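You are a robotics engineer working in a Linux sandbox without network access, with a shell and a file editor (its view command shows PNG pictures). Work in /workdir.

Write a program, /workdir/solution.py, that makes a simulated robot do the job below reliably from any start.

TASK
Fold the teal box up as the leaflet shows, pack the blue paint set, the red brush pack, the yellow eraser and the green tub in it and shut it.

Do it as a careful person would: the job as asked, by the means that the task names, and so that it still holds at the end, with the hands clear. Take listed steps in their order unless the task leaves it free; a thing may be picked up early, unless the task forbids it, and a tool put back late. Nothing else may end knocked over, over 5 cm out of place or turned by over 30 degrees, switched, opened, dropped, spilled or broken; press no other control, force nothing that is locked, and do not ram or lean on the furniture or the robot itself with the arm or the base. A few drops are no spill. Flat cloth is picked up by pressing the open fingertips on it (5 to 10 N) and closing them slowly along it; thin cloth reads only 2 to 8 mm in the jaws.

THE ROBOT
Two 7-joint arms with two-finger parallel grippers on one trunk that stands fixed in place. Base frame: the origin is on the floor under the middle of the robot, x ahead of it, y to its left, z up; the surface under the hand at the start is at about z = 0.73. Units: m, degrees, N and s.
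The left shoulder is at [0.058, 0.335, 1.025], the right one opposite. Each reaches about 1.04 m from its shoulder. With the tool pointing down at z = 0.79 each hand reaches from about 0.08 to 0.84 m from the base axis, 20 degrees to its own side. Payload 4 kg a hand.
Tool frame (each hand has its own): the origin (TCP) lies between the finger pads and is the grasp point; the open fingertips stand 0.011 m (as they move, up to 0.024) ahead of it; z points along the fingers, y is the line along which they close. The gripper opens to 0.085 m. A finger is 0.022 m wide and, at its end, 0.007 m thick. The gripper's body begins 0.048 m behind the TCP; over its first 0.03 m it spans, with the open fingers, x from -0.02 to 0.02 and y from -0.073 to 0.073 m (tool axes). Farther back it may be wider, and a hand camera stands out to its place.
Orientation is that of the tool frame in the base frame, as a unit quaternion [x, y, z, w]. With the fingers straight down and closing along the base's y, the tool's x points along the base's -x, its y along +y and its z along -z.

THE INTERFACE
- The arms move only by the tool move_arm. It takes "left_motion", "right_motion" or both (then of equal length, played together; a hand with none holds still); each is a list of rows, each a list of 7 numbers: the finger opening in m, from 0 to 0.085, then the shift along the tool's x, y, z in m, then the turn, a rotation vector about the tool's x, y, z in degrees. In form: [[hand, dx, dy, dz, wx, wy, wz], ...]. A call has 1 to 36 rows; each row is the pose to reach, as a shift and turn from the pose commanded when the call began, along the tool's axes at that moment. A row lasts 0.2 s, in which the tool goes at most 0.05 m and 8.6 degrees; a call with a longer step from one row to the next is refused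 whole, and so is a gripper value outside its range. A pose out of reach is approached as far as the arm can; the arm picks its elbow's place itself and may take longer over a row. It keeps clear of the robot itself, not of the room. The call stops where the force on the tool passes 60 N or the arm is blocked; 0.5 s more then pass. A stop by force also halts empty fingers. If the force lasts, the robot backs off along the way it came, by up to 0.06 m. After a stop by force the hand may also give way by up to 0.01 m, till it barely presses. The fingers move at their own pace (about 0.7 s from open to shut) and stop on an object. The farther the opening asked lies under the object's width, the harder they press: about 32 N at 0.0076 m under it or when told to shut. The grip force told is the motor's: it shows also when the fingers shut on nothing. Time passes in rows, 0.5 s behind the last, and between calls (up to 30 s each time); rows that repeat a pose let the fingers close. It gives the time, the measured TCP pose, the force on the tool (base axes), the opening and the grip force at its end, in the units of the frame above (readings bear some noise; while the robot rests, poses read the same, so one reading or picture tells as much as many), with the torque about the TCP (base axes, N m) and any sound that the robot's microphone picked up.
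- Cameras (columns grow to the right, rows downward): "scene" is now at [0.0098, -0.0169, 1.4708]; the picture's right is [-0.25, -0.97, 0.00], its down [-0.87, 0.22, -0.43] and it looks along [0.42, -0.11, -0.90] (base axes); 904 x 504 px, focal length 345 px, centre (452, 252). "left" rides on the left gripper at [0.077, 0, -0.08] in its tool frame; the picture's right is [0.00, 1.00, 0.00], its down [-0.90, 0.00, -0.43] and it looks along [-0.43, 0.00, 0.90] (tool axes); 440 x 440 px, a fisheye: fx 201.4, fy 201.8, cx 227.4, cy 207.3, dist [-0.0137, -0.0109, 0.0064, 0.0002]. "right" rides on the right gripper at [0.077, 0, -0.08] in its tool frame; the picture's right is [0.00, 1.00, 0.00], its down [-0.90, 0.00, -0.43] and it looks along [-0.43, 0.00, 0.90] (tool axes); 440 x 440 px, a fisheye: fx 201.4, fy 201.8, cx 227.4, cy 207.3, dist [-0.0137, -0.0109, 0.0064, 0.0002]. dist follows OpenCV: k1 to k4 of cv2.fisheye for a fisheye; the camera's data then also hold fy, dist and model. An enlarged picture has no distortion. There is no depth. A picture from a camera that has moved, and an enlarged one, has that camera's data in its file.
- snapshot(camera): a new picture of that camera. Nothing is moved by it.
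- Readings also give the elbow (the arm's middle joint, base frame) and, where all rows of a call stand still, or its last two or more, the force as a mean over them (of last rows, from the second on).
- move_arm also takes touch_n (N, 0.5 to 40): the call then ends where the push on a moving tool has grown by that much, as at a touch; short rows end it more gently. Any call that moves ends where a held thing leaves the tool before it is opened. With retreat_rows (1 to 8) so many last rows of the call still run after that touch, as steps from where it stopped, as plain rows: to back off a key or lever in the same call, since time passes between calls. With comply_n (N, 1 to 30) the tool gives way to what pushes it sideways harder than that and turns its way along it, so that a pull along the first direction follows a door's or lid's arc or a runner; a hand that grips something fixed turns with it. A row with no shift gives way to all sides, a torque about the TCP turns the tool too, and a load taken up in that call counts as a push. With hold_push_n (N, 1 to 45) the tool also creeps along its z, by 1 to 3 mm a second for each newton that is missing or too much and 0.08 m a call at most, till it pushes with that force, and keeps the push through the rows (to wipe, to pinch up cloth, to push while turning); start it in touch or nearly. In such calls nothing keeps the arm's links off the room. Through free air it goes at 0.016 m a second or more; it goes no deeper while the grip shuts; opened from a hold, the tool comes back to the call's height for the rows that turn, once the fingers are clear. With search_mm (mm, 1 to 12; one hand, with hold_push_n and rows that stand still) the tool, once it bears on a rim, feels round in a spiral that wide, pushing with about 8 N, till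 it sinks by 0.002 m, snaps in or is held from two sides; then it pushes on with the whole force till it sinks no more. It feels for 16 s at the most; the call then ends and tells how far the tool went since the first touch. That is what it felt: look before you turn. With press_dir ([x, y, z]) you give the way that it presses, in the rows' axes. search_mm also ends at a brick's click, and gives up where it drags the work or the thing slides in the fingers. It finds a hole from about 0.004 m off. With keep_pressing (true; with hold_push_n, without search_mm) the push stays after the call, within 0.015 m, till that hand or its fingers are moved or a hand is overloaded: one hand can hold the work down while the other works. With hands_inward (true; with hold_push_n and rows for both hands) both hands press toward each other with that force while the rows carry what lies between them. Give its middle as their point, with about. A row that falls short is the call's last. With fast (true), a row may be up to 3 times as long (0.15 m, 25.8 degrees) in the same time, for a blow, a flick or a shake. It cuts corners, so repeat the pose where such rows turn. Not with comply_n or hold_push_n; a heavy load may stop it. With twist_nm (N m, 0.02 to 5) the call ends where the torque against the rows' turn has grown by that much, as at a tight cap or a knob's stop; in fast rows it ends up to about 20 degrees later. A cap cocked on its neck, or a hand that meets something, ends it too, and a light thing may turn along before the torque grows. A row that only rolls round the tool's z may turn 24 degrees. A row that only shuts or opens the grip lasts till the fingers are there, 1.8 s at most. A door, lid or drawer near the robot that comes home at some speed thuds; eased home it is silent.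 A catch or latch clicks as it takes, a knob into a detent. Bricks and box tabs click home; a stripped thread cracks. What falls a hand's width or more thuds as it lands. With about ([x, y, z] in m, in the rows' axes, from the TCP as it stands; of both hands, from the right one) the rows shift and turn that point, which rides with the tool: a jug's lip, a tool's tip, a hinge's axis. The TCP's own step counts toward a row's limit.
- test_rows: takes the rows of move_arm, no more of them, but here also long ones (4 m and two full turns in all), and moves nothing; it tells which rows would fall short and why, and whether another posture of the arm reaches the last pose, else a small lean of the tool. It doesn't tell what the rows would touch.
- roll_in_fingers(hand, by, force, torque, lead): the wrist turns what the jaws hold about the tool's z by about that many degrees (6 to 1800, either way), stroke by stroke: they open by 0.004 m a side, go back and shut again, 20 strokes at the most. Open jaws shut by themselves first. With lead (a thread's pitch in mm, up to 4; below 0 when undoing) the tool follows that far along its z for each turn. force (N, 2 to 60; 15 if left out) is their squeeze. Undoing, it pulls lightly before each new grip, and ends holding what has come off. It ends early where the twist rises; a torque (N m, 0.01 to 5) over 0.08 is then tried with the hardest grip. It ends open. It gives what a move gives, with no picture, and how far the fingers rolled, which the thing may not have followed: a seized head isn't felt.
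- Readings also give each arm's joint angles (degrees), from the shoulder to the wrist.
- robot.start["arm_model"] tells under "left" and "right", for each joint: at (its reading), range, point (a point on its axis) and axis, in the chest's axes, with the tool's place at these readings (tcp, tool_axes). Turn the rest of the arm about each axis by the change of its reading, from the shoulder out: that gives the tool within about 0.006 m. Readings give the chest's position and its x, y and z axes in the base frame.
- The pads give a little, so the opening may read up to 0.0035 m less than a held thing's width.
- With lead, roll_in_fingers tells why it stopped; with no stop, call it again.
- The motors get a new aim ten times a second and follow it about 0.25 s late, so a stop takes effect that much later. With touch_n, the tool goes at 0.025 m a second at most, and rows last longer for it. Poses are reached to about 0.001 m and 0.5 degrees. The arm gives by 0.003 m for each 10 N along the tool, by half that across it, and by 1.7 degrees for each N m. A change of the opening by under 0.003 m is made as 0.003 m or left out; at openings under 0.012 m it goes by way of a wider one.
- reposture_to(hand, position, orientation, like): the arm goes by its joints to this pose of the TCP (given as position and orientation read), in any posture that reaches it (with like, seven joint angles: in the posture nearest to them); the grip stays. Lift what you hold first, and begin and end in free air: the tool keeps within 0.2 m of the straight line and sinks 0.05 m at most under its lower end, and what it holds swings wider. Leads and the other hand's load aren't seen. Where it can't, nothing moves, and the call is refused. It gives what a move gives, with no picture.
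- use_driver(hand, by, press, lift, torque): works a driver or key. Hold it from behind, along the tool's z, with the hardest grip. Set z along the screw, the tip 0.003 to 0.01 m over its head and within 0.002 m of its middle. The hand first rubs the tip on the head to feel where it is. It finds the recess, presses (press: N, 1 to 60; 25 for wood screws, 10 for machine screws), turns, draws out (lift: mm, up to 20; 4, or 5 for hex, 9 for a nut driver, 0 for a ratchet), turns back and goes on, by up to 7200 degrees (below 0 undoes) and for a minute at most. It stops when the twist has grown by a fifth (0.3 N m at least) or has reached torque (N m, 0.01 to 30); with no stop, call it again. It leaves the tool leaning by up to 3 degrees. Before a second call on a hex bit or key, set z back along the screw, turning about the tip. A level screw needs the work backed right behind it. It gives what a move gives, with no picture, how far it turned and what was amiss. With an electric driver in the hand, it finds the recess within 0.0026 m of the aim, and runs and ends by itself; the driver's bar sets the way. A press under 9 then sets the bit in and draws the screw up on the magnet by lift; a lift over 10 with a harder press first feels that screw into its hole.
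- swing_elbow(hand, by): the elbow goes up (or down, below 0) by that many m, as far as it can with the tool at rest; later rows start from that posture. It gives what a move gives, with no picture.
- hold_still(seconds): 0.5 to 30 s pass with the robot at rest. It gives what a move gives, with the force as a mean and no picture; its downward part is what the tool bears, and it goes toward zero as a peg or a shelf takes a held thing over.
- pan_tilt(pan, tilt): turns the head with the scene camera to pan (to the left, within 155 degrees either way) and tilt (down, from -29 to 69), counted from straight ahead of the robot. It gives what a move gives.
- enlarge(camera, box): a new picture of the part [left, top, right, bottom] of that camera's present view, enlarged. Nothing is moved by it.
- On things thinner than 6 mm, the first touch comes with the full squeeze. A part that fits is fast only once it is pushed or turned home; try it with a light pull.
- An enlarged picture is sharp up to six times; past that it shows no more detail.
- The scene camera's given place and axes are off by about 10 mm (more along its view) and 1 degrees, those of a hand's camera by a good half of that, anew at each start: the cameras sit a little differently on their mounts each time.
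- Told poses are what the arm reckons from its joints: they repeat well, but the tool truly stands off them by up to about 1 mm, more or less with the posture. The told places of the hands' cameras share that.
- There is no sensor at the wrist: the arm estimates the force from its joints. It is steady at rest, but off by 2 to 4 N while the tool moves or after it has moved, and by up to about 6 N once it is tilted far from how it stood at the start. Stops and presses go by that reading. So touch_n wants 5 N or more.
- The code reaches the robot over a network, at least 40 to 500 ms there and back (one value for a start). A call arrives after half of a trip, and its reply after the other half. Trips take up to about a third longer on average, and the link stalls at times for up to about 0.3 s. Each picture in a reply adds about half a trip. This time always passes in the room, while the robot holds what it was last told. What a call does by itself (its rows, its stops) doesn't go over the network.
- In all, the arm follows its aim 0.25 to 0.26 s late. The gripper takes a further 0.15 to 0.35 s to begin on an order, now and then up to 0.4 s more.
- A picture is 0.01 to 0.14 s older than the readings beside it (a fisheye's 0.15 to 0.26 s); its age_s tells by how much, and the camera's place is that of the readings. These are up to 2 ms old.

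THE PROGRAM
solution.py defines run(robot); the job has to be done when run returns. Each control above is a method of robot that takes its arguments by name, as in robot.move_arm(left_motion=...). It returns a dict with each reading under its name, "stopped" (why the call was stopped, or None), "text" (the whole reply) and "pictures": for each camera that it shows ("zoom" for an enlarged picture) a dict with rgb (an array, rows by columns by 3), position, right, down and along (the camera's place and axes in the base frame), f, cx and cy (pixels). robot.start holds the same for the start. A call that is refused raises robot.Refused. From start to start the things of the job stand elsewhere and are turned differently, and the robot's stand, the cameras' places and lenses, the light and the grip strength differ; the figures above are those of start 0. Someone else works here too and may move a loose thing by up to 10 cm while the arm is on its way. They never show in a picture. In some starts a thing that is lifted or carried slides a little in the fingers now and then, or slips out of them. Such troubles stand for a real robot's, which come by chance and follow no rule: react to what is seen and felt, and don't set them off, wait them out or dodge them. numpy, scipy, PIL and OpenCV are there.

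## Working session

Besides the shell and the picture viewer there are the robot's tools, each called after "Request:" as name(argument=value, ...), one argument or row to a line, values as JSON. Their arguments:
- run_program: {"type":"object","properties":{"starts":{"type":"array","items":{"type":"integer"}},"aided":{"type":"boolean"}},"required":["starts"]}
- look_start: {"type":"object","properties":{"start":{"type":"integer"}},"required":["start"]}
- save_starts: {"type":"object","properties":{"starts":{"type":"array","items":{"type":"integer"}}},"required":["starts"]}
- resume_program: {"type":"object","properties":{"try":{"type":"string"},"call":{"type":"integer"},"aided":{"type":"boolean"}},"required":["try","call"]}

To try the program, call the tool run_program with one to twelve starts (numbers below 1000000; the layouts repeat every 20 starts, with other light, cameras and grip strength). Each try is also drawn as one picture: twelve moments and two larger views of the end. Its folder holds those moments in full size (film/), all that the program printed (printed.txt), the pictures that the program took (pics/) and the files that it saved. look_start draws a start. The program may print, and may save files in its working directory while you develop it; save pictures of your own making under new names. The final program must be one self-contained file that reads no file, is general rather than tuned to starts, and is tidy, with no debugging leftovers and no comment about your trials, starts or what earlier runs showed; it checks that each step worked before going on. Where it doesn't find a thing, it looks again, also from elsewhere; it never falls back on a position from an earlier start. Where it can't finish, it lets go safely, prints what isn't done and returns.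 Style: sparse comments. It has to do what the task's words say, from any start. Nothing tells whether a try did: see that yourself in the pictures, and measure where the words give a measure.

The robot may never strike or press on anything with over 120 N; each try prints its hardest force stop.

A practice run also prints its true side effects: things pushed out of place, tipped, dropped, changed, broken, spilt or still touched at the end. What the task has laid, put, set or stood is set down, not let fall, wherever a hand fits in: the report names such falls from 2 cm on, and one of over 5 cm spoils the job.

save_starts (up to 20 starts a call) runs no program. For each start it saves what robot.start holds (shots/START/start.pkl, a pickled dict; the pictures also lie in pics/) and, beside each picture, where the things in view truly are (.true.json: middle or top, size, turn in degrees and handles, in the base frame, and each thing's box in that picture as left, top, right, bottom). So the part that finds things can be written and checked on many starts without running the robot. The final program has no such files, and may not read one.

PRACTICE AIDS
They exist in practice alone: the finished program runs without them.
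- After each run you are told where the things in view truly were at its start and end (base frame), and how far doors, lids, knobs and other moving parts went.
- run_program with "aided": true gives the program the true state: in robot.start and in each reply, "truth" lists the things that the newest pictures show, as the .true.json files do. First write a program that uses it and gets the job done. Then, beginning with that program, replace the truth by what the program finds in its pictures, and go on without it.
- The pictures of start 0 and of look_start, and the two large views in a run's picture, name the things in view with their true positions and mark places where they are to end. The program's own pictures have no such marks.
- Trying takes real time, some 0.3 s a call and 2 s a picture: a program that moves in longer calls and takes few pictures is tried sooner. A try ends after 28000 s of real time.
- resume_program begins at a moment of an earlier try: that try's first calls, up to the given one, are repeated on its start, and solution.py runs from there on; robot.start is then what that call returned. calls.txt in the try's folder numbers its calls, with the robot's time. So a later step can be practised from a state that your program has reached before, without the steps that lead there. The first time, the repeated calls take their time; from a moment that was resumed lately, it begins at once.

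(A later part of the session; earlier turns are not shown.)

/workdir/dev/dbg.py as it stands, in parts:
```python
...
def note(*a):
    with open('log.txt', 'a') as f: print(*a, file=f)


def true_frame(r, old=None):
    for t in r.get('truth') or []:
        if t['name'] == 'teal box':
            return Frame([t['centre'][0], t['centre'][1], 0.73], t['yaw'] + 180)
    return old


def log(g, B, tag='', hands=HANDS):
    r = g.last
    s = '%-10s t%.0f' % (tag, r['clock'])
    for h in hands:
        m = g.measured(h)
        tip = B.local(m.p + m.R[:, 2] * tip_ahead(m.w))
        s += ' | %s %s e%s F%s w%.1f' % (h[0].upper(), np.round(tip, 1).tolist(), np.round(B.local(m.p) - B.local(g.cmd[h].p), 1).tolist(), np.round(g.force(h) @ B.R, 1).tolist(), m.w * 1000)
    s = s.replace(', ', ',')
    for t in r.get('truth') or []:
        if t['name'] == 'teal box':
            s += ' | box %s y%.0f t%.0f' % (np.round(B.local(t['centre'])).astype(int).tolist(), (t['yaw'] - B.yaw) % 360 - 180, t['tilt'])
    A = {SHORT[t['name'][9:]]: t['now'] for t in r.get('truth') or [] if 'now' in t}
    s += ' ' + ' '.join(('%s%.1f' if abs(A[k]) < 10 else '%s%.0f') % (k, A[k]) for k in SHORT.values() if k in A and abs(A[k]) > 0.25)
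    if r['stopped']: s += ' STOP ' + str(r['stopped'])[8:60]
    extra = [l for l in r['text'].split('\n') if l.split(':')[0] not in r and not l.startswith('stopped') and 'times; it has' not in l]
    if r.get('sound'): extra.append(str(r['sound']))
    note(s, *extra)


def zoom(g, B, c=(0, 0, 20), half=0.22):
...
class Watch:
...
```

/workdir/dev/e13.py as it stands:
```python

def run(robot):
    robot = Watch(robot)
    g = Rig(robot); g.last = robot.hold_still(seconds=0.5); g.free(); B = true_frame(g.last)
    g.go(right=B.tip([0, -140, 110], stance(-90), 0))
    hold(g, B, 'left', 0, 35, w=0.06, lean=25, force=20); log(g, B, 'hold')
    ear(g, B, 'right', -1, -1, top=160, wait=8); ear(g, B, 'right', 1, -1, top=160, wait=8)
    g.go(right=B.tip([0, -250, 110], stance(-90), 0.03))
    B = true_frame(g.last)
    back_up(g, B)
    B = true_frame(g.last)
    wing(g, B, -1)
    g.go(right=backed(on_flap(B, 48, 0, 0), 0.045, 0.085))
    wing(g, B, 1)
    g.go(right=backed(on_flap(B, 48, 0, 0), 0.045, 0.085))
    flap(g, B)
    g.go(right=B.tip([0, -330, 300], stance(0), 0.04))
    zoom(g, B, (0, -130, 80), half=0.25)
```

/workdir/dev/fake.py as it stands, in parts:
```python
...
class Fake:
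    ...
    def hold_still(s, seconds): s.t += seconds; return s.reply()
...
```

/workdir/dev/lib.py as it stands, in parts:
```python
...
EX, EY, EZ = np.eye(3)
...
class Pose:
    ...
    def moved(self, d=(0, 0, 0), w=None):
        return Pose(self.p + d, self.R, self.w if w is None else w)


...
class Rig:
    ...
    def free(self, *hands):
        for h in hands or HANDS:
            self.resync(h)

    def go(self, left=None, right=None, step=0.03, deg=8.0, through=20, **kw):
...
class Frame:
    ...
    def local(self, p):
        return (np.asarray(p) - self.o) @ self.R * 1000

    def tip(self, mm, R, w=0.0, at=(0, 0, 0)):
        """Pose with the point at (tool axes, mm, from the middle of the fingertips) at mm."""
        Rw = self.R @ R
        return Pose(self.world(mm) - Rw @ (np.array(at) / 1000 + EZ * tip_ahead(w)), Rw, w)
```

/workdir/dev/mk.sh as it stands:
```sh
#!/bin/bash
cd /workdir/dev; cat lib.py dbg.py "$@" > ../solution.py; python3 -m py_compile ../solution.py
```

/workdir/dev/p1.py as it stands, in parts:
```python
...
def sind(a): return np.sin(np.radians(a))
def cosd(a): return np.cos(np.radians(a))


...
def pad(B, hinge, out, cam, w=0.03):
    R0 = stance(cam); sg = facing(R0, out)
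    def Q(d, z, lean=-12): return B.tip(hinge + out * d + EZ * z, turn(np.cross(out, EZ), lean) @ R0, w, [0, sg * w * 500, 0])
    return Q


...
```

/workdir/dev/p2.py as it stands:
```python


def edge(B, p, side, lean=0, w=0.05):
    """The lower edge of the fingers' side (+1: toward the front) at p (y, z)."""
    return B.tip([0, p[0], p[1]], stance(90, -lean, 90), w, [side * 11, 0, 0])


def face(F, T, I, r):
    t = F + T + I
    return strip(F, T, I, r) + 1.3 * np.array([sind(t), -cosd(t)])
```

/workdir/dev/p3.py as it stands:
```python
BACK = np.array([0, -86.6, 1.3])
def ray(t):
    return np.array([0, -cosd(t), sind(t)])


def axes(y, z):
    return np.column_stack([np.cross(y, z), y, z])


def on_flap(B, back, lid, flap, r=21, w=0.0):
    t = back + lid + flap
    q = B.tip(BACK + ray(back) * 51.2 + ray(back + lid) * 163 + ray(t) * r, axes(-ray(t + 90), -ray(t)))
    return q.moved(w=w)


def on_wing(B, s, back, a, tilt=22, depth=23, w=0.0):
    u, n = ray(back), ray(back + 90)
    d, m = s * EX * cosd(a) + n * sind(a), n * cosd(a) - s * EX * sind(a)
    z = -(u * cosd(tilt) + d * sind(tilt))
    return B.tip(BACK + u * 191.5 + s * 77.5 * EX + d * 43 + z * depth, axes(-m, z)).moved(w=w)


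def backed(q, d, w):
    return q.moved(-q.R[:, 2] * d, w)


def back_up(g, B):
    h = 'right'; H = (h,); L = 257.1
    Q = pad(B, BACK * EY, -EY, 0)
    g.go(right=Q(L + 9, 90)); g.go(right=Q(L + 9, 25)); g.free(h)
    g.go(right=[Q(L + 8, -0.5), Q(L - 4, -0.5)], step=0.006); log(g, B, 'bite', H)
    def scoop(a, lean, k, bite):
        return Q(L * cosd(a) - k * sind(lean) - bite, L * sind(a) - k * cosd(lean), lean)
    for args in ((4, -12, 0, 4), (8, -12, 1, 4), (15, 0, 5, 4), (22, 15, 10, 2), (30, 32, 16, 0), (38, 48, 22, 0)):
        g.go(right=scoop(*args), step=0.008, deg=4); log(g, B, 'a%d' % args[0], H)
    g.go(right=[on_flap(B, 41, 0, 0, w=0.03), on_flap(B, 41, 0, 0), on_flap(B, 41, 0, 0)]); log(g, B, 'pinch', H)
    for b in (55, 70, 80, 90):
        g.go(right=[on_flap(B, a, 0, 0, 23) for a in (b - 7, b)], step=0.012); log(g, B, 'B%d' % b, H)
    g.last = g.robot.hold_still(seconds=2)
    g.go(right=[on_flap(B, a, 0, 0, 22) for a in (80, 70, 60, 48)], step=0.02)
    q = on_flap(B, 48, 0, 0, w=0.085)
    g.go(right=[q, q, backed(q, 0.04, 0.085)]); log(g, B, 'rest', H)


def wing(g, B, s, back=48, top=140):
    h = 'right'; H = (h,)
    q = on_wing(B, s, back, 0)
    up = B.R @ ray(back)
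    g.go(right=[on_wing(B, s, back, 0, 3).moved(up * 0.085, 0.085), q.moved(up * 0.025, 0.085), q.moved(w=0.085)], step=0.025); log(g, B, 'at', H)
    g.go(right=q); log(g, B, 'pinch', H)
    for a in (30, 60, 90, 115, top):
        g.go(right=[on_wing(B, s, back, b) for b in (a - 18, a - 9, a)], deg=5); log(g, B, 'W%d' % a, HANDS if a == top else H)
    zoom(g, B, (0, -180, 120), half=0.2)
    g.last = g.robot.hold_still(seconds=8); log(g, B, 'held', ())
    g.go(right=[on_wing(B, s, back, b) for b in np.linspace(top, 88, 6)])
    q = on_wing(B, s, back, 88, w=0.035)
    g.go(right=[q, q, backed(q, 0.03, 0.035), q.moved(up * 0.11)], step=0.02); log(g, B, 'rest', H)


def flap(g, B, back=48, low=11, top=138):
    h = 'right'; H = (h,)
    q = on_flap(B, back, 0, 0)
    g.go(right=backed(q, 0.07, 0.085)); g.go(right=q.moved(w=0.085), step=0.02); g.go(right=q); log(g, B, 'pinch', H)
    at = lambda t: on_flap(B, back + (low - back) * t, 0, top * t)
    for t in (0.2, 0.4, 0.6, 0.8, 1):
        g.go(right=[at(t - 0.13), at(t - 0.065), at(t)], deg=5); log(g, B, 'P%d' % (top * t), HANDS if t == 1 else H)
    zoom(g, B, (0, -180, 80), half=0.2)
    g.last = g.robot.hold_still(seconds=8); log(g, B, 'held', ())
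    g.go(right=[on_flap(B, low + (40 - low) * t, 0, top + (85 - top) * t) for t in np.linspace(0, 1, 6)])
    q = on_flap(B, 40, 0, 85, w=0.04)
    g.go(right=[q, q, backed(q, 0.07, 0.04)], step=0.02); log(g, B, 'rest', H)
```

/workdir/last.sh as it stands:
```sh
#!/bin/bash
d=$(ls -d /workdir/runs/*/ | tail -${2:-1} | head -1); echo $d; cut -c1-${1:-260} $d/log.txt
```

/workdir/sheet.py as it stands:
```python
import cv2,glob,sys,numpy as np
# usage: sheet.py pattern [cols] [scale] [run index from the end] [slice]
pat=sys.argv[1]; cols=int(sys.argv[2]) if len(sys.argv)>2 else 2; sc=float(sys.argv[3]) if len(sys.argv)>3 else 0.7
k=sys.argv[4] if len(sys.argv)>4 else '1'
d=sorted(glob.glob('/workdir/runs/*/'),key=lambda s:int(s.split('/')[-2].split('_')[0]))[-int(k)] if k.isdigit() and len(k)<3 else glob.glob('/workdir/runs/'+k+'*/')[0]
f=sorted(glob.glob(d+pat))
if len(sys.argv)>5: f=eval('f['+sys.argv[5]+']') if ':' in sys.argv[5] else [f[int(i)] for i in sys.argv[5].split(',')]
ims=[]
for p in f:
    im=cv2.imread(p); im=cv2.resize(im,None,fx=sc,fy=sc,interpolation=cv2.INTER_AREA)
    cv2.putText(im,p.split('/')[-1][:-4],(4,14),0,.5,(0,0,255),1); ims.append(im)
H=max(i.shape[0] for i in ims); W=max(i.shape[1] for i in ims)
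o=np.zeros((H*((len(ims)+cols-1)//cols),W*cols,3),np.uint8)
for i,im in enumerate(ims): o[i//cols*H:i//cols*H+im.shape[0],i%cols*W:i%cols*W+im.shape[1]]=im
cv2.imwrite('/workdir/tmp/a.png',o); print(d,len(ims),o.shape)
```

```bash
cd /workdir && ./last.sh 250 | sed 's/Sn89 Sf89 //; s/EFn90 //; s/EFf90 //; s/F89 T90 I89//'
```

```text
/workdir/runs/040_start1/
   !! 325.2 hardest press of base, trunk or arm so far 71 N None
   !! 325.2 stops so far 1 None
hold       t333 | L [0.7,35.4,6.9] e[0.7,0.1,10.8] F[-3.1,6.0,18.0] w62.5 | R [0.2,-140.3,111.1] e[0.1,-0.2,1.1] F[0.5,0.3,1.3] w0.0 | box [0, 0, 1] y0 t0 EBn73 EBf66 
ear        t347 | box [0, 0, 1] y0 t0 EBn162 EBf66 
rest       t349 | box [0, 0, 1] y0 t0 EBn97 EBf66 
ear        t364 | box [0, 0, 1] y0 t0 EBn97 EBf161  Wf0.3
rest       t366 | box [0, 0, 1] y0 t0 EBn97 EBf96  Wf0.3
bite       t374 | R [0.8,-328.5,4.1] e[0.8,-3.3,1.4] F[1.2,-4.7,1.8] w30.8 | box [0, -1, 1] y1 t0 EBn97 EBf96 
a4         t376 | R [0.8,-327.5,22.2] e[0.7,-2.8,1.1] F[-0.7,-4.2,-0.4] w30.8 | box [0, -1, 1] y1 t0 EBn97 EBf96  L2.9 P0.5
a8         t377 | R [0.8,-325.6,38.6] e[0.7,-2.7,0.6] F[-0.0,-3.2,-1.5] w30.8 | box [0, -1, 1] y1 t0 EBn97 EBf96  L5.0 P1.0
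a15        t378 | R [0.7,-319.5,62.8] e[0.5,-3.5,1.2] F[2.5,-4.8,0.5] w31.2 | box [0, 0, 1] y0 t0 EBn97 EBf96  L9.5 P3.7
a22        t380 | R [-0.1,-306.8,83.5] e[-0.2,-0.9,0.8] F[0.6,0.6,0.0] w29.9 | box [0, 0, 1] y0 t0 EBn97 EBf96  P0.8
a30        t381 | R [0.3,-288.0,107.6] e[0.2,0.1,0.6] F[1.7,0.7,0.2] w29.9 | box [0, -1, 1] y0 t0 EBn97 EBf96  P0.8
a38        t383 | R [-0.6,-263.4,133.5] e[-0.7,-0.5,1.0] F[3.2,0.7,1.8] w29.9 | box [0, -1, 1] y0 t0 EBn97 EBf96  P0.8
pinch      t388 | R [-0.5,-264.8,156.5] e[-0.7,-0.7,0.9] F[-0.7,0.6,-0.8] w0.0 | box [0, -1, 1] y0 t0 EBn97 EBf96  P0.8
B55        t390 | R [-0.2,-223.2,196.0] e[-0.4,-0.5,0.4] F[0.4,0.8,-1.6] w0.0 | box [0, -1, 1] y1 t0 EBn97 EBf96  P0.8
B70        t392 | R [-0.7,-167.6,224.7] e[-0.8,0.2,0.5] F[-0.3,-0.2,-0.7] w0.0 | box [0, -1, 1] y1 t0 EBn97 EBf96 
B80        t393 | R [-0.9,-128.3,236.1] e[-1.1,-0.5,1.2] F[-0.5,0.4,-0.7] w0.0 | box [0, -1, 1] y1 t0 EBn97 EBf96  Wf0.3
B90        t395 | R [-0.5,-86.8,239.1] e[-0.8,-0.1,0.6] F[-0.1,-0.1,0.3] w0.0 | box [0, -1, 1] y1 t0 EBn97 EBf96  Wf0.3
rest       t402 | R [-0.4,-279.8,216.3] e[-0.4,-0.2,0.6] F[0.8,0.9,-1.8] w85.1 | box [0, -1, 1] y1 t0 EBn97 EBf96  P0.8
at         t405 | R [-117.8,-208.7,136.3] e[-1.1,-0.0,-0.6] F[0.4,-0.1,-0.9] w85.1 | box [0, 0, 1] y0 t0 EBn97 EBf96 
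pinch      t407 | R [-111.9,-201.3,128.4] e[-0.2,-0.8,0.6] F[0.4,-1.0,-0.2] w0.0 | box [0, 0, 1] y0 t0 EBn97 EBf96 
W30        t409 | R [-107.7,-188.3,139.3] e[-0.6,-0.6,0.0] F[-0.2,-0.2,-2.0] w0.0 | box [0, 0, 1] y0 t0 EBn97 EBf96 
W60        t411 | R [-94.8,-179.3,148.1] e[-0.3,-0.9,0.4] F[-0.9,-0.3,-1.7] w0.0 | box [0, 0, 1] y0 t0 EBn97 EBf96 
W90        t413 | R [-78.3,-174.8,150.8] e[-0.8,0.1,-0.0] F[0.0,-0.2,-1.1] w0.0 | box [0, 0, 1] y0 t0 EBn97 EBf96 
W115       t415 | R [-63.3,-178.2,148.8] e[-0.4,-0.9,0.2] F[-1.0,2.0,-1.1] w0.0 | box [1, 0, 1] y0 t0 EBn97 EBf96 
W140       t417 | L [1.8,35.5,7.0] e[1.1,-0.7,10.8] F[-2.8,4.5,17.7] w62.5 | R [-51.0,-184.2,143.1] e[0.1,-0.1,0.6] F[-0.3,1.7,-0.7] w0.0 | box [1, 0, 1] y0 t0 EBn97 EBf96 
held       t426 | box [1, 0, 1] y0 t0 EBn97 EBf96 
rest       t432 | R [-79.1,-249.4,233.8] e[-0.6,-0.6,0.4] F[-0.1,0.5,-1.4] w34.8 | box [1, 0, 1] y0 t0 EBn97 EBf96 
at         t437 | R [116.2,-209.0,137.7] e[-0.6,-0.3,0.8] F[-0.1,0.3,0.8] w85.1 | box [1, 0, 1] y0 t0 EBn97 EBf96  Wf0.3
pinch      t439 | R [111.8,-201.0,128.6] e[-0.1,-0.5,0.9] F[-0.3,1.7,0.9] w0.0 | box [1, 0, 1] y0 t0 EBn97 EBf96  Wf0.3
W30        t441 | R [107.1,-188.3,140.5] e[-0.3,-0.7,1.2] F[-1.4,0.8,-0.1] w0.0 | box [1, 0, 1] y0 t0 EBn97 EBf96  Wf0.3
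W60        t443 | R [93.9,-179.1,148.3] e[-0.8,-0.7,0.7] F[-0.3,-0.0,-0.3] w0.0 | box [1, 0, 1] y0 t0 EBn97 EBf96  Wf0.3
W90        t445 | R [77.1,-176.1,151.5] e[-0.5,-1.1,0.8] F[0.1,-0.3,-1.3] w0.0 | box [1, 0, 1] y0 t0 EBn97 EBf96  Wf0.3
W115       t447 | R [62.4,-177.7,149.1] e[-0.6,-0.5,0.4] F[0.6,0.3,-1.8] w0.0 | box [1, 0, 1] y0 t0 EBn97 EBf96  Wf0.3
W140       t449 | L [2.2,35.1,7.0] e[1.5,-1.1,10.8] F[-2.9,4.3,18.4] w62.5 | R [50.7,-184.4,143.3] e[-0.5,-0.4,0.7] F[-0.3,0.1,0.0] w0.0 | box [1, 0, 1] y0 t0 EBn97 EBf96  Wf0.3
held       t458 | box [1, 0, 1] y0 t0 EBn97 EBf96 
rest       t464 | R [77.9,-249.4,234.6] e[-0.9,-0.5,1.2] F[-0.6,1.3,0.4] w34.8 | box [1, 0, 1] y0 t0 EBn97 EBf96 
pinch      t471 | R [-0.9,-244.2,176.0] e[-1.0,-0.2,-0.1] F[-1.1,-0.0,-1.3] w0.0 | box [1, 0, 1] y0 t0 EBn97 EBf96  P0.8
P27        t473 | R [-0.9,-258.0,160.3] e[-0.9,-1.0,0.1] F[0.3,0.7,-0.3] w0.0 | box [1, 0, 1] y0 t0 EBn97 EBf96  P0.8
P55        t475 | R [0.2,-267.4,140.1] e[0.1,-0.9,0.5] F[0.4,1.3,-0.4] w0.0 | box [1, 0, 1] y0 t0 EBn97 EBf96  P0.8
P82        t477 | R [-0.5,-273.8,114.4] e[-0.6,-1.2,0.0] F[0.9,1.4,0.8] w0.0 | box [1, 0, 1] y0 t0 EBn97 EBf96  P0.8
P110       t478 | R [0.8,-277.0,86.0] e[0.7,-0.3,0.8] F[1.4,0.9,1.8] w0.0 | box [1, 0, 1] y0 t0 EBn97 EBf96  P0.8
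P138       t480 | L [2.2,34.9,7.0] e[1.5,-1.3,10.8] F[-2.6,3.2,17.8] w62.5 | R [-0.1,-279.2,53.3] e[-0.2,-0.3,0.3] F[2.2,2.1,0.6] w0.0 | box [1, 0, 1] y0 t0 EBf96  P0.8
held       t489 | box [1, 0, 1] y0 t0 EBn97 EBf96 
rest       t494 | R [-0.9,-198.2,215.6] e[-1.1,-0.6,0.8] F[0.9,0.6,0.8] w40.0 | box [1, 0, 1] y0 t0 EBn97 EBf96 
```

```bash
cd /workdir && grep -n " 37[0-9]\.\| 36[6-9]\." runs/040_start1/calls.txt; cat > dev/e14.py <<'EOF'

def run(robot):
    robot = Watch(robot)
    g = Rig(robot); g.last = robot.hold_still(seconds=0.5); g.free('right'); B = true_frame(g.last)
    h = 'right'; H = (h,); L = 257.1
    Q = pad(B, BACK * EY, -EY, 0)
    g.go(right=[Q(L + 8, -0.5), Q(L - 4, -0.5)], step=0.006); log(g, B, 'bite', H)
    for a in (4, 8, 12):
        g.go(right=Q(L * cosd(a) - 4, L * sind(a)), step=0.008, deg=4); log(g, B, 'a%d' % a, H)
        zoom(g, B, (0, -200, 20), half=0.2)
        g.last = robot.hold_still(seconds=0.5); log(g, B, 'still', H)
        note([(t['name'][9:], t['now'], t['centre']) for t in g.last['truth'] if 'now' in t and ('lid' in t['name'] or 'back wall' in t['name'])])
EOF
dev/mk.sh p1.py p2.py p3.py e14.py
```

```text
156:156 366.0 s move_arm
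157:157 367.8 s move_arm
158:158 370.9 s move_arm
159:159 372.2 s move_arm
160:160 374.2 s move_arm
161:161 375.6 s move_arm
162:162 376.9 s move_arm
163:163 378.3 s move_arm
164:164 379.8 s move_arm
```

Request:
resume_program(
  try="040_start1",
  call=159,
  aided=true,
)

```text
start 1: the program ran to its end; ended at 384 s after 14 calls; force stops 0; side effects: starter box is still touched; starter box flap is still touched; picture: runs/041_start1/film.png
truly, at the start (base frame, m): teal box middle [0.472, -0.249, 0.731], turned 142.0 degrees; blue paint set middle [0.421, 0.212, 0.752], turned 36.0 degrees; teal box inside top [0.471, -0.251, 0.733], turned 142.0 degrees; red brush pack middle [0.37, 0.283, 0.751], turned 36.0 degrees; yellow eraser middle [0.444, 0.108, 0.751], turned 36.0 degrees; green tub middle [0.512, 0.157, 0.76], turned 36.0 degrees; teal box front wall middle [0.541, -0.161, 0.731], turned to -0.0 degrees (shut 90.0, open 0.0); starter goods board middle [0.428, 0.202, 0.736], turned 36.0 degrees; teal box wall top middle [0.559, -0.138, 0.731], turned to -0.0 degrees (shut 90.0, open 0.0); teal box inner wall middle [0.577, -0.116, 0.731], turned to -0.0 degrees (shut 90.0, open 0.0); teal box right front ear middle [0.457, -0.095, 0.731], turned to -0.0 degrees (shut 90.0, open 0.0); teal box right side middle [0.388, -0.184, 0.731], turned to -0.0 degrees (shut 90.0, open 0.0); teal box left front ear middle [0.626, -0.227, 0.731], turned to -0.0 degrees (shut 90.0, open 0.0); teal box left side middle [0.557, -0.315, 0.731], turned to -0.0 degrees (shut 90.0, open 0.0); teal box back wall middle [0.403, -0.338, 0.731], turned to -0.0 degrees (shut 90.0, open 0.0); teal box right back ear middle [0.319, -0.272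, 0.731], turned to 0.0 degrees (shut 90.0, open 0.0)
truly, at the end (base frame, m): teal box middle [0.455, -0.162, 0.731], turned 179.0 degrees; blue paint set middle [0.421, 0.212, 0.752], turned 36.0 degrees; teal box inside top [0.455, -0.163, 0.733], turned 179.0 degrees; red brush pack middle [0.37, 0.283, 0.751], turned 36.0 degrees; yellow eraser middle [0.443, 0.108, 0.751], turned 36.0 degrees; green tub middle [0.512, 0.157, 0.76], turned 36.0 degrees; teal box lid flap middle [0.452, -0.478, 0.778], turned to 1.4 degrees (shut 90.0, open 0.0); teal box inner wall middle [0.456, -0.082, 0.757], turned to 89.2 degrees (shut 90.0, open 0.0); teal box front wall middle [0.456, -0.075, 0.757], turned to 89.4 degrees (shut 90.0, open 0.0); teal box wall top middle [0.456, -0.078, 0.783], turned to 90.0 degrees (shut 90.0, open 0.0); teal box left front ear middle [0.508, -0.079, 0.757], turned to 89.6 degrees (shut 90.0, open 0.0); teal box right front ear middle [0.403, -0.078, 0.757], turned to 89.6 degrees (shut 90.0, open 0.0); teal box left side middle [0.537, -0.162, 0.757], turned to 89.3 degrees (shut 90.0, open 0.0); teal box right side middle [0.373, -0.161, 0.757], turned to 89.3 degrees (shut 90.0, open 0.0); teal box lid middle [0.453, -0.378, 0.755], turned to 7.3 degrees (shut 90.0, open 0.0); teal box left back ear middle [0.508, -0.242, 0.757], turned to 96.0 degrees (shut 90.0, open 0.0)
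truly, parts that move: teal box front wall turns from 90 (shut) to 0 (open) degrees: -0 at the start, -0 to 89.4 on the way, 89.4 at the end; teal box wall top turns from 90 (shut) to 0 (open) degrees: -0 at the start, -0 to 90.1 on the way, 90 at the end; teal box inner wall turns from 90 (shut) to 0 (open) degrees: -0 at the start, -0 to 89.2 on the way, 89.2 at the end; teal box right front ear turns from 90 (shut) to 0 (open) degrees: -0 at the start, -0 to 89.6 on the way, 89.6 at the end; teal box right side turns from 90 (shut) to 0 (open) degrees: -0 at the start, -0 to 89.3 on the way, 89.3 at the end; teal box left front ear turns from 90 (shut) to 0 (open) degrees: -0 at the start, -0 to 89.6 on the way, 89.6 at the end; teal box left side turns from 90 (shut) to 0 (open) degrees: -0 at the start, -0 to 89.3 on the way, 89.3 at the end; teal box back wall turns from 90 (shut) to 0 (open) degrees: -0 at the start, -0 to -0 on the way, 0 at the end
```

```bash
cd /workdir && ./last.sh 350 | sed 's/Sn89 Sf89 //; s/EFn90 //; s/EFf90 //; s/F89 T90 I89//'; python3 sheet.py 'pics/*zoom.png' 2 0.8
```

```text
/workdir/runs/041_start1/
   !! 373.3 hardest press of base, trunk or arm so far 71 N None
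   !! 373.3 stops so far 1 None
bite       t375 | R [0.7,-327.6,4.2] e[0.6,-2.5,1.5] F[-0.7,-3.4,2.6] w30.8 | box [0, 0, 1] y0 t0 EBn97 EBf96  Wf0.3
a4         t377 | R [0.7,-326.7,20.7] e[0.6,-2.3,-0.4] F[-0.6,-4.1,-0.6] w30.8 | box [0, 0, 1] y0 t0 EBn97 EBf96  L2.6 P0.3 Wf0.3
still      t378 | R [0.7,-326.7,20.9] e[0.6,-2.3,-0.2] F[-0.7,-3.9,-0.8] w30.8 | box [0, 0, 1] y0 t0 EBn97 EBf96  L2.6 P0.3 Wf0.3
[('lid flap', 0.3, [0.452, -0.483, 0.746]), ('lid', 2.6, [0.453, -0.381, 0.739]), ('left lid wing', 0.3, [0.55, -0.385, 0.739])]
a8         t380 | R [0.7,-324.8,39.0] e[0.6,-2.3,0.1] F[1.0,-3.1,-0.1] w30.8 | box [0, 0, 1] y-1 t0 EBn97 EBf96  L5.0 P1.0 Wf0.3
still      t381 | R [0.8,-324.6,39.2] e[0.7,-2.1,0.3] F[-0.2,-3.5,-0.2] w30.8 | box [0, 0, 1] y0 t0 EBn97 EBf96  L5.0 P1.0 Wf0.3
[('lid flap', 1.0, [0.452, -0.481, 0.763]), ('lid', 5.0, [0.453, -0.38, 0.747]), ('left lid wing', 0.3, [0.55, -0.384, 0.748])]
a12        t382 | R [0.8,-321.5,56.5] e[0.7,-2.1,-0.1] F[0.7,-3.0,0.3] w30.8 | box [0, 0, 1] y0 t0 EBn97 EBf96  L7.3 P1.4 Wf0.3
still      t384 | R [0.7,-321.5,56.4] e[0.6,-2.1,-0.2] F[0.7,-3.0,0.4] w30.8 | box [0, 0, 1] y-1 t0 EBn97 EBf96  L7.3 P1.4 Wf0.3
[('lid flap', 1.4, [0.452, -0.478, 0.778]), ('lid', 7.3, [0.453, -0.378, 0.755]), ('left lid wing', 0.3, [0.55, -0.382, 0.756])]
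/workdir/runs/041_start1/ 3 (806, 1446, 3)
```

View /workdir/tmp/a.png

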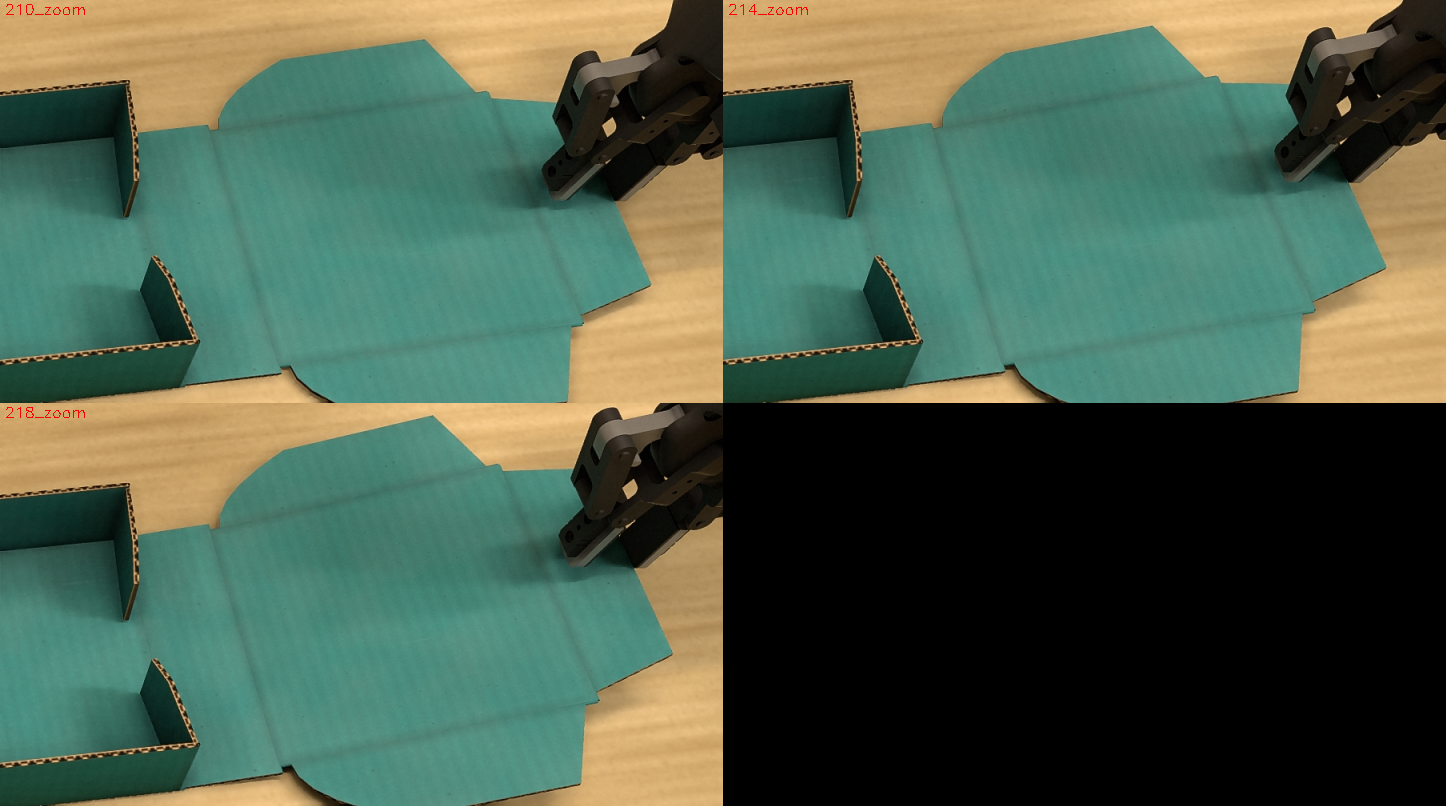

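```bash
cd /workdir && python3 - <<'EOF'
s=open('dev/dbg.py').read()
s=s.replace("    s += ' ' + ' '.join(('%s%.1f'","""    C = {t['name'][9:]: B.local(t['centre']) for t in r.get('truth') or [] if 'now' in t}
    if 'B' not in A and 'L' in A:
        c = C['lid'] - BX(r, B); A['B'] = np.degrees(np.arctan2(c[2] - 1.3, -86.6 - c[1]) - np.arctan2(81.5 * np.sin(np.radians(A['L'])), 51.2 + 81.5 * np.cos(np.radians(A['L']))))
    for k in ('Sn', 'Sf', 'EFn', 'EFf', 'F', 'T', 'I'):
        if abs(A.get(k, 0) - 90) < 1.5 and abs(A.get('T', 90) - 90) < 1.5: A.pop(k) if k != 'T' else 0
    if abs(A.get('T', 0) - 90) < 1.5: A.pop('T')
    s += ' ' + ' '.join(('%s%.1f'""").replace("abs(A[k]) > 0.25","abs(A[k]) > 0.9")
s=s.replace("def log(","def BX(r, B):\n    return B.local(true_frame(r, B).o)\n\n\ndef log(")
s=s.replace("if 'now' in t}\n    if 'B'","if 'now' in t and 'centre' in t}\n    if 'B'").replace("and 'L' in A:","and 'lid' in C:")
open('dev/dbg.py','w').write(s)
s=open('dev/p3.py').read()
a=s.index('def on_wing'); b=s.index('def backed')
s=s[:a]+'''def on_wing(B, s, back, lid, a, tilt=22, depth=23, w=0.0):
    u, n = ray(back + lid), ray(back + lid + 90)
    d, m = s * EX * cosd(a) + n * sind(a), n * cosd(a) - s * EX * sind(a)
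    z = -(u * cosd(tilt) + d * sind(tilt))
    return B.tip(BACK + ray(back) * 51.2 + u * 140.3 + s * 77.5 * EX + d * 43 + z * depth, axes(-m, z)).moved(w=w)


'''+s[b:]
a=s.index('def back_up'); b=s.index('def wing(')
s=s[:a]+'''def back_up(g, B):
    h = 'right'; H = (h,); L = 257.1
    Q = pad(B, BACK * EY, -EY, 0)
    g.go(right=Q(L + 9, 25)); g.free(h)
    g.go(right=[Q(L + 8, -0.5), Q(L - 6, -0.5)], step=0.006); log(g, B, 'bite', H)
    def arc(a):
        b = min(0.4 * a, 5)
        return Q(51.2 * cosd(b) + 199 * cosd(a), 51.2 * sind(b) + 199 * sind(a))
    for a in (10, 20, 30, 42, 55):
        g.go(right=[arc(a - 5), arc(a)], step=0.012); log(g, B, 'a%d' % a, H)
    g.last = g.robot.hold_still(seconds=2)
    g.go(right=[arc(a) for a in (48, 40, 32, 25)] + [Q(L + 10, 95)], step=0.012); log(g, B, 'rest', H)
    q = on_flap(B, 0, 24, 8)
    g.go(right=[Q(L + 30, 150), backed(q, 0.05, 0.07)]); g.free(h); g.go(right=q.moved(w=0.07), step=0.015); g.go(right=q); log(g, B, 'pinch', H)
    for b in (20, 45, 70, 82, 92):
        g.go(right=[on_flap(B, a, 15, 0) for a in (b - 8, b)], step=0.015); log(g, B, 'B%d' % b, H)
    g.last = g.robot.hold_still(seconds=2)
    g.go(right=[on_flap(B, a, 12, 0) for a in (80, 70, 60, 50, 42)], step=0.02)
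    q = on_flap(B, 42, 12, 0, w=0.085)
    g.go(right=[q, q, backed(q, 0.04, 0.085)]); log(g, B, 'rest', H)


'''+s[b:]
s=s.replace("def wing(g, B, s, back=48, top=140)","def wing(g, B, s, back=42, lid=12, top=140)").replace("on_wing(B, s, back, ","on_wing(B, s, back, lid, ").replace("def on_wing(B, s, back, lid, lid,","def on_wing(B, s, back, lid,").replace("up = B.R @ ray(back)","up = B.R @ ray(back + lid)")
s=s.replace("def flap(g, B, back=48, low=11","def flap(g, B, back=42, lid=12, low=11").replace("q = on_flap(B, back, 0, 0)","q = on_flap(B, back, lid, 0)").replace("back + (low - back) * t, 0, top * t","back + (low - back) * t, lid * (1 - t), top * t")
open('dev/p3.py','w').write(s)
s=open('dev/e13.py').read()
a=s.index("    g.go(right=B.tip([0, -140"); b=s.index("    back_up")
s=s[:a]+s[b:]
s=s.replace("g.free();","g.free('right');").replace("48, 0, 0","42, 12, 0")
open('dev/e14.py','w').write(s)
EOF
dev/mk.sh p1.py p2.py p3.py e14.py; RES=1 python3 dev/fake.py 1 0.455 -0.161
```

```text
dry ok: 57 calls, 141 s
```

Request:
resume_program(
  try="040_start1",
  call=159,
  aided=true,
)

```text
start 1: the program ran to its end; ended at 514 s after 63 calls; force stops 0; side effects: starter box is still touched; picture: runs/042_start1/film.png
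truly, at the start (base frame, m): teal box middle [0.472, -0.249, 0.731], turned 142.0 degrees; blue paint set middle [0.421, 0.212, 0.752], turned 36.0 degrees; teal box inside top [0.471, -0.251, 0.733], turned 142.0 degrees; red brush pack middle [0.37, 0.283, 0.751], turned 36.0 degrees; yellow eraser middle [0.444, 0.108, 0.751], turned 36.0 degrees; green tub middle [0.512, 0.157, 0.76], turned 36.0 degrees; teal box front wall middle [0.541, -0.161, 0.731], turned to -0.0 degrees (shut 90.0, open 0.0); starter goods board middle [0.428, 0.202, 0.736], turned 36.0 degrees; teal box wall top middle [0.559, -0.138, 0.731], turned to -0.0 degrees (shut 90.0, open 0.0); teal box inner wall middle [0.577, -0.116, 0.731], turned to -0.0 degrees (shut 90.0, open 0.0); teal box right front ear middle [0.457, -0.095, 0.731], turned to -0.0 degrees (shut 90.0, open 0.0); teal box right side middle [0.388, -0.184, 0.731], turned to -0.0 degrees (shut 90.0, open 0.0); teal box left front ear middle [0.626, -0.227, 0.731], turned to -0.0 degrees (shut 90.0, open 0.0); teal box left side middle [0.557, -0.315, 0.731], turned to -0.0 degrees (shut 90.0, open 0.0); teal box back wall middle [0.403, -0.338, 0.731], turned to -0.0 degrees (shut 90.0, open 0.0); teal box right back ear middle [0.319, -0.272, 0.731], turned to 0.0 degrees (shut 90.0, open 0.0)
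truly, at the end (base frame, m): teal box middle [0.456, -0.164, 0.731], turned 179.0 degrees; blue paint set middle [0.421, 0.212, 0.752], turned 36.0 degrees; teal box inside top [0.456, -0.166, 0.733], turned 179.0 degrees; red brush pack middle [0.37, 0.283, 0.751], turned 36.0 degrees; yellow eraser middle [0.443, 0.108, 0.751], turned 36.0 degrees; green tub middle [0.512, 0.157, 0.76], turned 36.0 degrees; teal box inner wall middle [0.457, -0.084, 0.757], turned to 89.2 degrees (shut 90.0, open 0.0); teal box front wall middle [0.457, -0.077, 0.757], turned to 89.4 degrees (shut 90.0, open 0.0); teal box wall top middle [0.457, -0.081, 0.783], turned to 90.0 degrees (shut 90.0, open 0.0); teal box left front ear middle [0.51, -0.082, 0.757], turned to 89.6 degrees (shut 90.0, open 0.0); teal box right front ear middle [0.405, -0.08, 0.757], turned to 89.6 degrees (shut 90.0, open 0.0); teal box left side middle [0.538, -0.165, 0.757], turned to 89.2 degrees (shut 90.0, open 0.0); teal box right side middle [0.374, -0.163, 0.757], turned to 89.2 degrees (shut 90.0, open 0.0); teal box right back ear middle [0.401, -0.243, 0.757], turned to 97.1 degrees (shut 90.0, open 0.0); teal box left back ear middle [0.508, -0.245, 0.757], turned to 95.9 degrees (shut 90.0, open 0.0); teal box back wall middle [0.454, -0.276, 0.736], turned to 10.2 degrees (shut 90.0, open 0.0)
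truly, parts that move: teal box front wall turns from 90 (shut) to 0 (open) degrees: -0 at the start, -0 to 89.4 on the way, 89.4 at the end; teal box wall top turns from 90 (shut) to 0 (open) degrees: -0 at the start, -0 to 90 on the way, 90 at the end; teal box inner wall turns from 90 (shut) to 0 (open) degrees: -0 at the start, -0 to 89.2 on the way, 89.2 at the end; teal box right front ear turns from 90 (shut) to 0 (open) degrees: -0 at the start, -0 to 89.6 on the way, 89.6 at the end; teal box right side turns from 90 (shut) to 0 (open) degrees: -0 at the start, -0 to 89.3 on the way, 89.2 at the end; teal box left front ear turns from 90 (shut) to 0 (open) degrees: -0 at the start, -0 to 89.6 on the way, 89.6 at the end; teal box left side turns from 90 (shut) to 0 (open) degrees: -0 at the start, -0 to 89.3 on the way, 89.2 at the end; teal box back wall turns from 90 (shut) to 0 (open) degrees: -0 at the start, -0 to 82.1 on the way, 10.2 at the end
```

```bash
cd /workdir && ./last.sh 250
```

```text
/workdir/runs/042_start1/
   !! 373.3 hardest press of base, trunk or arm so far 71 N None
   !! 373.3 stops so far 1 None
bite       t376 | R [1.1,-327.3,4.1] e[1.0,-4.0,1.4] F[0.6,-4.4,3.3] w30.8 | box [0, 0, 1] y0 t0 EBf96
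a10        t378 | R [0.8,-323.5,41.7] e[0.7,-4.2,0.4] F[1.5,-6.2,0.5] w31.2 | box [0, 0, 1] y-1 t0 EBf96 B2.9 L6.4 P2.0
a20        t379 | R [0.8,-315.0,76.1] e[0.7,-4.7,0.4] F[1.2,-7.3,0.3] w31.7 | box [0, 1, 1] y-1 t0 EBf96 B5.9 L12 P4.2
a30        t381 | R [0.9,-300.0,108.6] e[0.8,-4.4,1.5] F[-0.3,-5.7,1.8] w31.2 | box [0, 1, 1] y-1 t0 EBf96 B4.5 L24 P5.8
a42        t382 | R [1.0,-274.0,141.5] e[0.9,-2.9,0.7] F[0.9,-3.8,2.8] w30.8 | box [0, 1, 1] y-1 t0 EBn97 EBf96 P5.8
a55        t384 | R [1.5,-240.0,171.8] e[1.3,-2.6,1.2] F[1.1,-4.4,4.0] w30.8 | box [0, 1, 1] y-1 t0 EBn97 EBf96 P5.8
rest       t391 | R [0.0,-339.9,98.2] e[0.0,-0.8,0.1] F[-0.6,0.2,-1.2] w29.9 | box [0, 1, 1] y-1 t0 EBn97 EBf96 P1.4
pinch      t396 | R [0.6,-303.6,78.2] e[0.7,0.7,-0.5] F[-0.8,0.5,0.3] w2.9 | box [0, 0, 1] y-1 t0 EBf96 L24 P7.7
B20        t398 | R [-0.1,-282.5,122.4] e[-0.1,2.9,-1.9] F[-0.0,3.4,-3.7] w2.9 | box [0, 0, 1] y-1 t0 EBf96 B11 L27 P-2.7
B45        t400 | R [1.1,-214.1,195.6] e[1.1,0.6,-1.1] F[-0.7,1.2,-5.8] w3.3 | box [0, -1, 4] y-1 t1 EBf96 B32 L33 P-3.5
B70        t403 | R [2.3,-118.7,232.0] e[2.5,1.4,-0.6] F[2.1,-0.5,-4.9] w3.3 | box [1, -2, 3] y-1 t1 EBf96 B58 L32 P-4.4
B82        t405 | R [2.5,-69.8,233.4] e[2.7,1.6,-1.1] F[2.5,-0.7,-4.4] w3.3 | box [0, -2, 3] y-1 t1 EBf96 B71 L31 P-4.1
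B92        t406 | R [3.5,-30.1,227.7] e[3.6,0.9,-0.6] F[5.5,-1.7,-3.8] w3.3 | box [1, -1, 3] y-1 t1 B82 L28 P-3.8
rest       t416 | R [2.1,-263.7,227.0] e[2.1,0.3,-0.6] F[-0.2,1.5,-1.9] w85.1 | box [1, -2, 1] y-1 t0 EBn97 EBf96 P-1.3
at         t419 | R [-116.4,-200.5,142.0] e[0.5,1.3,0.2] F[-0.2,-0.3,-2.3] w85.1 | box [0, 0, 1] y0 t0 EBf96 P-1.3
pinch      t421 | R [-110.8,-194.1,131.7] e[1.1,0.6,0.1] F[0.5,-2.6,-1.2] w3.3 | box [0, 0, 1] y0 t0 EBf96 P-1.3 Wn1.1
W30        t423 | R [-106.1,-180.2,141.8] e[1.1,0.5,0.1] F[-0.2,-2.1,-2.0] w3.3 | box [0, 0, 1] y0 t0 B40 L16 P-1.3 Wn30
W60        t425 | R [-93.8,-170.0,149.3] e[1.0,0.5,0.1] F[-3.5,-1.6,0.6] w3.3 | box [0, 0, 1] y0 t0 B40 L16 P-1.3 Wn60
W90        t428 | R [-76.1,-165.5,152.3] e[1.6,1.4,0.4] F[-0.5,-1.1,-1.7] w3.3 | box [0, 0, 1] y0 t0 B40 L15 P-1.3 Wn90
W115       t430 | R [-61.9,-168.4,149.9] e[1.2,1.1,-0.1] F[-1.8,-1.5,1.7] w3.3 | box [0, 0, 1] y0 t0 B39 L16 P-1.3 Wn114
W140       t432 | L [0.1,35.8,7.0] e[-0.1,-2.0,0.0] F[-2.4,2.6,15.3] w62.0 | R [-50.2,-175.5,144.8] e[1.0,1.3,0.1] F[-3.6,-0.4,0.4] w3.3 | box [0, 0, 1] y0 t0 B38 L17 P-19 Wn139
held       t441 | box [0, 0, 1] y0 t0 B39 L16 P-19 Wn139
rest       t448 | R [-77.4,-230.0,241.4] e[1.4,1.7,-0.6] F[-1.0,1.9,-1.0] w34.8 | box [0, 0, 1] y0 t0 EBn97 EBf96 P-7.8
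at         t454 | R [118.0,-201.1,140.0] e[1.2,0.7,-1.8] F[-0.5,0.9,0.7] w85.1 | box [0, 0, 1] y0 t0 EBn97 P-7.8
pinch      t456 | R [113.4,-195.0,130.8] e[1.6,-0.4,-0.9] F[-0.2,-0.5,1.6] w3.3 | box [0, 0, 1] y0 t0 EBn97 P-7.8
W30        t458 | R [108.9,-181.1,141.4] e[1.7,-0.4,-0.4] F[1.9,-1.1,1.5] w3.3 | box [0, 0, 1] y0 t0 B37 L18 P-7.8 Wf29
W60        t460 | R [95.8,-170.6,148.2] e[1.3,-0.0,-1.0] F[1.4,-0.7,0.1] w3.3 | box [0, 0, 1] y0 t0 B37 L19 P-7.8 Wf59
W90        t462 | R [78.9,-166.9,150.8] e[1.5,-0.1,-1.1] F[0.9,-1.4,-0.7] w3.3 | box [0, 0, 1] y0 t0 B37 L19 P-7.8 Wf88
W115       t464 | R [64.0,-168.6,149.4] e[1.1,0.7,-0.6] F[0.1,1.2,0.2] w3.3 | box [0, 0, 1] y0 t0 B36 L19 P-7.8 Wf113
W140       t466 | L [0.5,35.9,7.0] e[0.3,-2.0,0.0] F[-1.9,2.4,15.2] w62.0 | R [52.1,-176.5,144.1] e[1.2,0.3,-0.5] F[-0.1,1.0,-0.6] w3.3 | box [0, 0, 1] y0 t0 B36 L19 P-15 Wf138
held       t475 | box [0, 0, 1] y0 t0 B36 L19 P-14 Wf138
rest       t482 | R [80.5,-231.0,240.5] e[1.9,0.7,-1.5] F[-0.9,-0.7,1.7] w34.8 | box [0, 0, 1] y0 t0 EBn97 EBf96 P-7.8
pinch      t489 | R [1.9,-232.2,183.5] e[1.9,0.4,-0.9] F[1.1,-0.3,0.5] w3.3 | box [0, 0, 1] y0 t0 EBn97 B34 L23 P-2.8
P27        t491 | R [1.6,-247.3,166.4] e[1.5,1.2,-0.9] F[0.4,1.7,0.1] w3.3 | box [0, 0, 1] y0 t0 EBn97 B24 L25 P22
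P55        t493 | R [1.5,-260.0,144.3] e[1.5,0.7,-0.8] F[-1.2,0.9,0.6] w3.3 | box [0, 0, 1] y0 t0 EBn97 B17 L23 P50
P82        t495 | R [1.6,-268.8,117.4] e[1.6,0.8,-0.6] F[1.8,0.6,2.7] w2.9 | box [0, 0, 1] y0 t0 B12 L18 P79 Wf81
P110       t497 | R [1.2,-274.7,86.0] e[1.1,0.9,-1.0] F[1.9,1.6,1.2] w3.3 | box [0, 0, 1] y0 t0 B7.4 L14 P107 Wf81
P138       t498 | L [0.2,35.5,7.0] e[0.0,-2.3,0.0] F[-2.4,2.5,15.0] w62.0 | R [1.3,-277.2,52.8] e[1.3,1.8,-0.0] F[2.0,2.9,2.3] w3.3 | box [0, 0, 1] y0 t0 B1.6 L12 P134 Wf81
held       t508 | box [0, 0, 1] y0 t0 B1.6 L12 P135 Wf81
rest       t512 | R [1.6,-196.9,213.8] e[1.8,0.6,-0.9] F[0.2,0.3,1.2] w40.0 | box [0, 0, 1] y0 t0 EBn97 EBf96 P80
```

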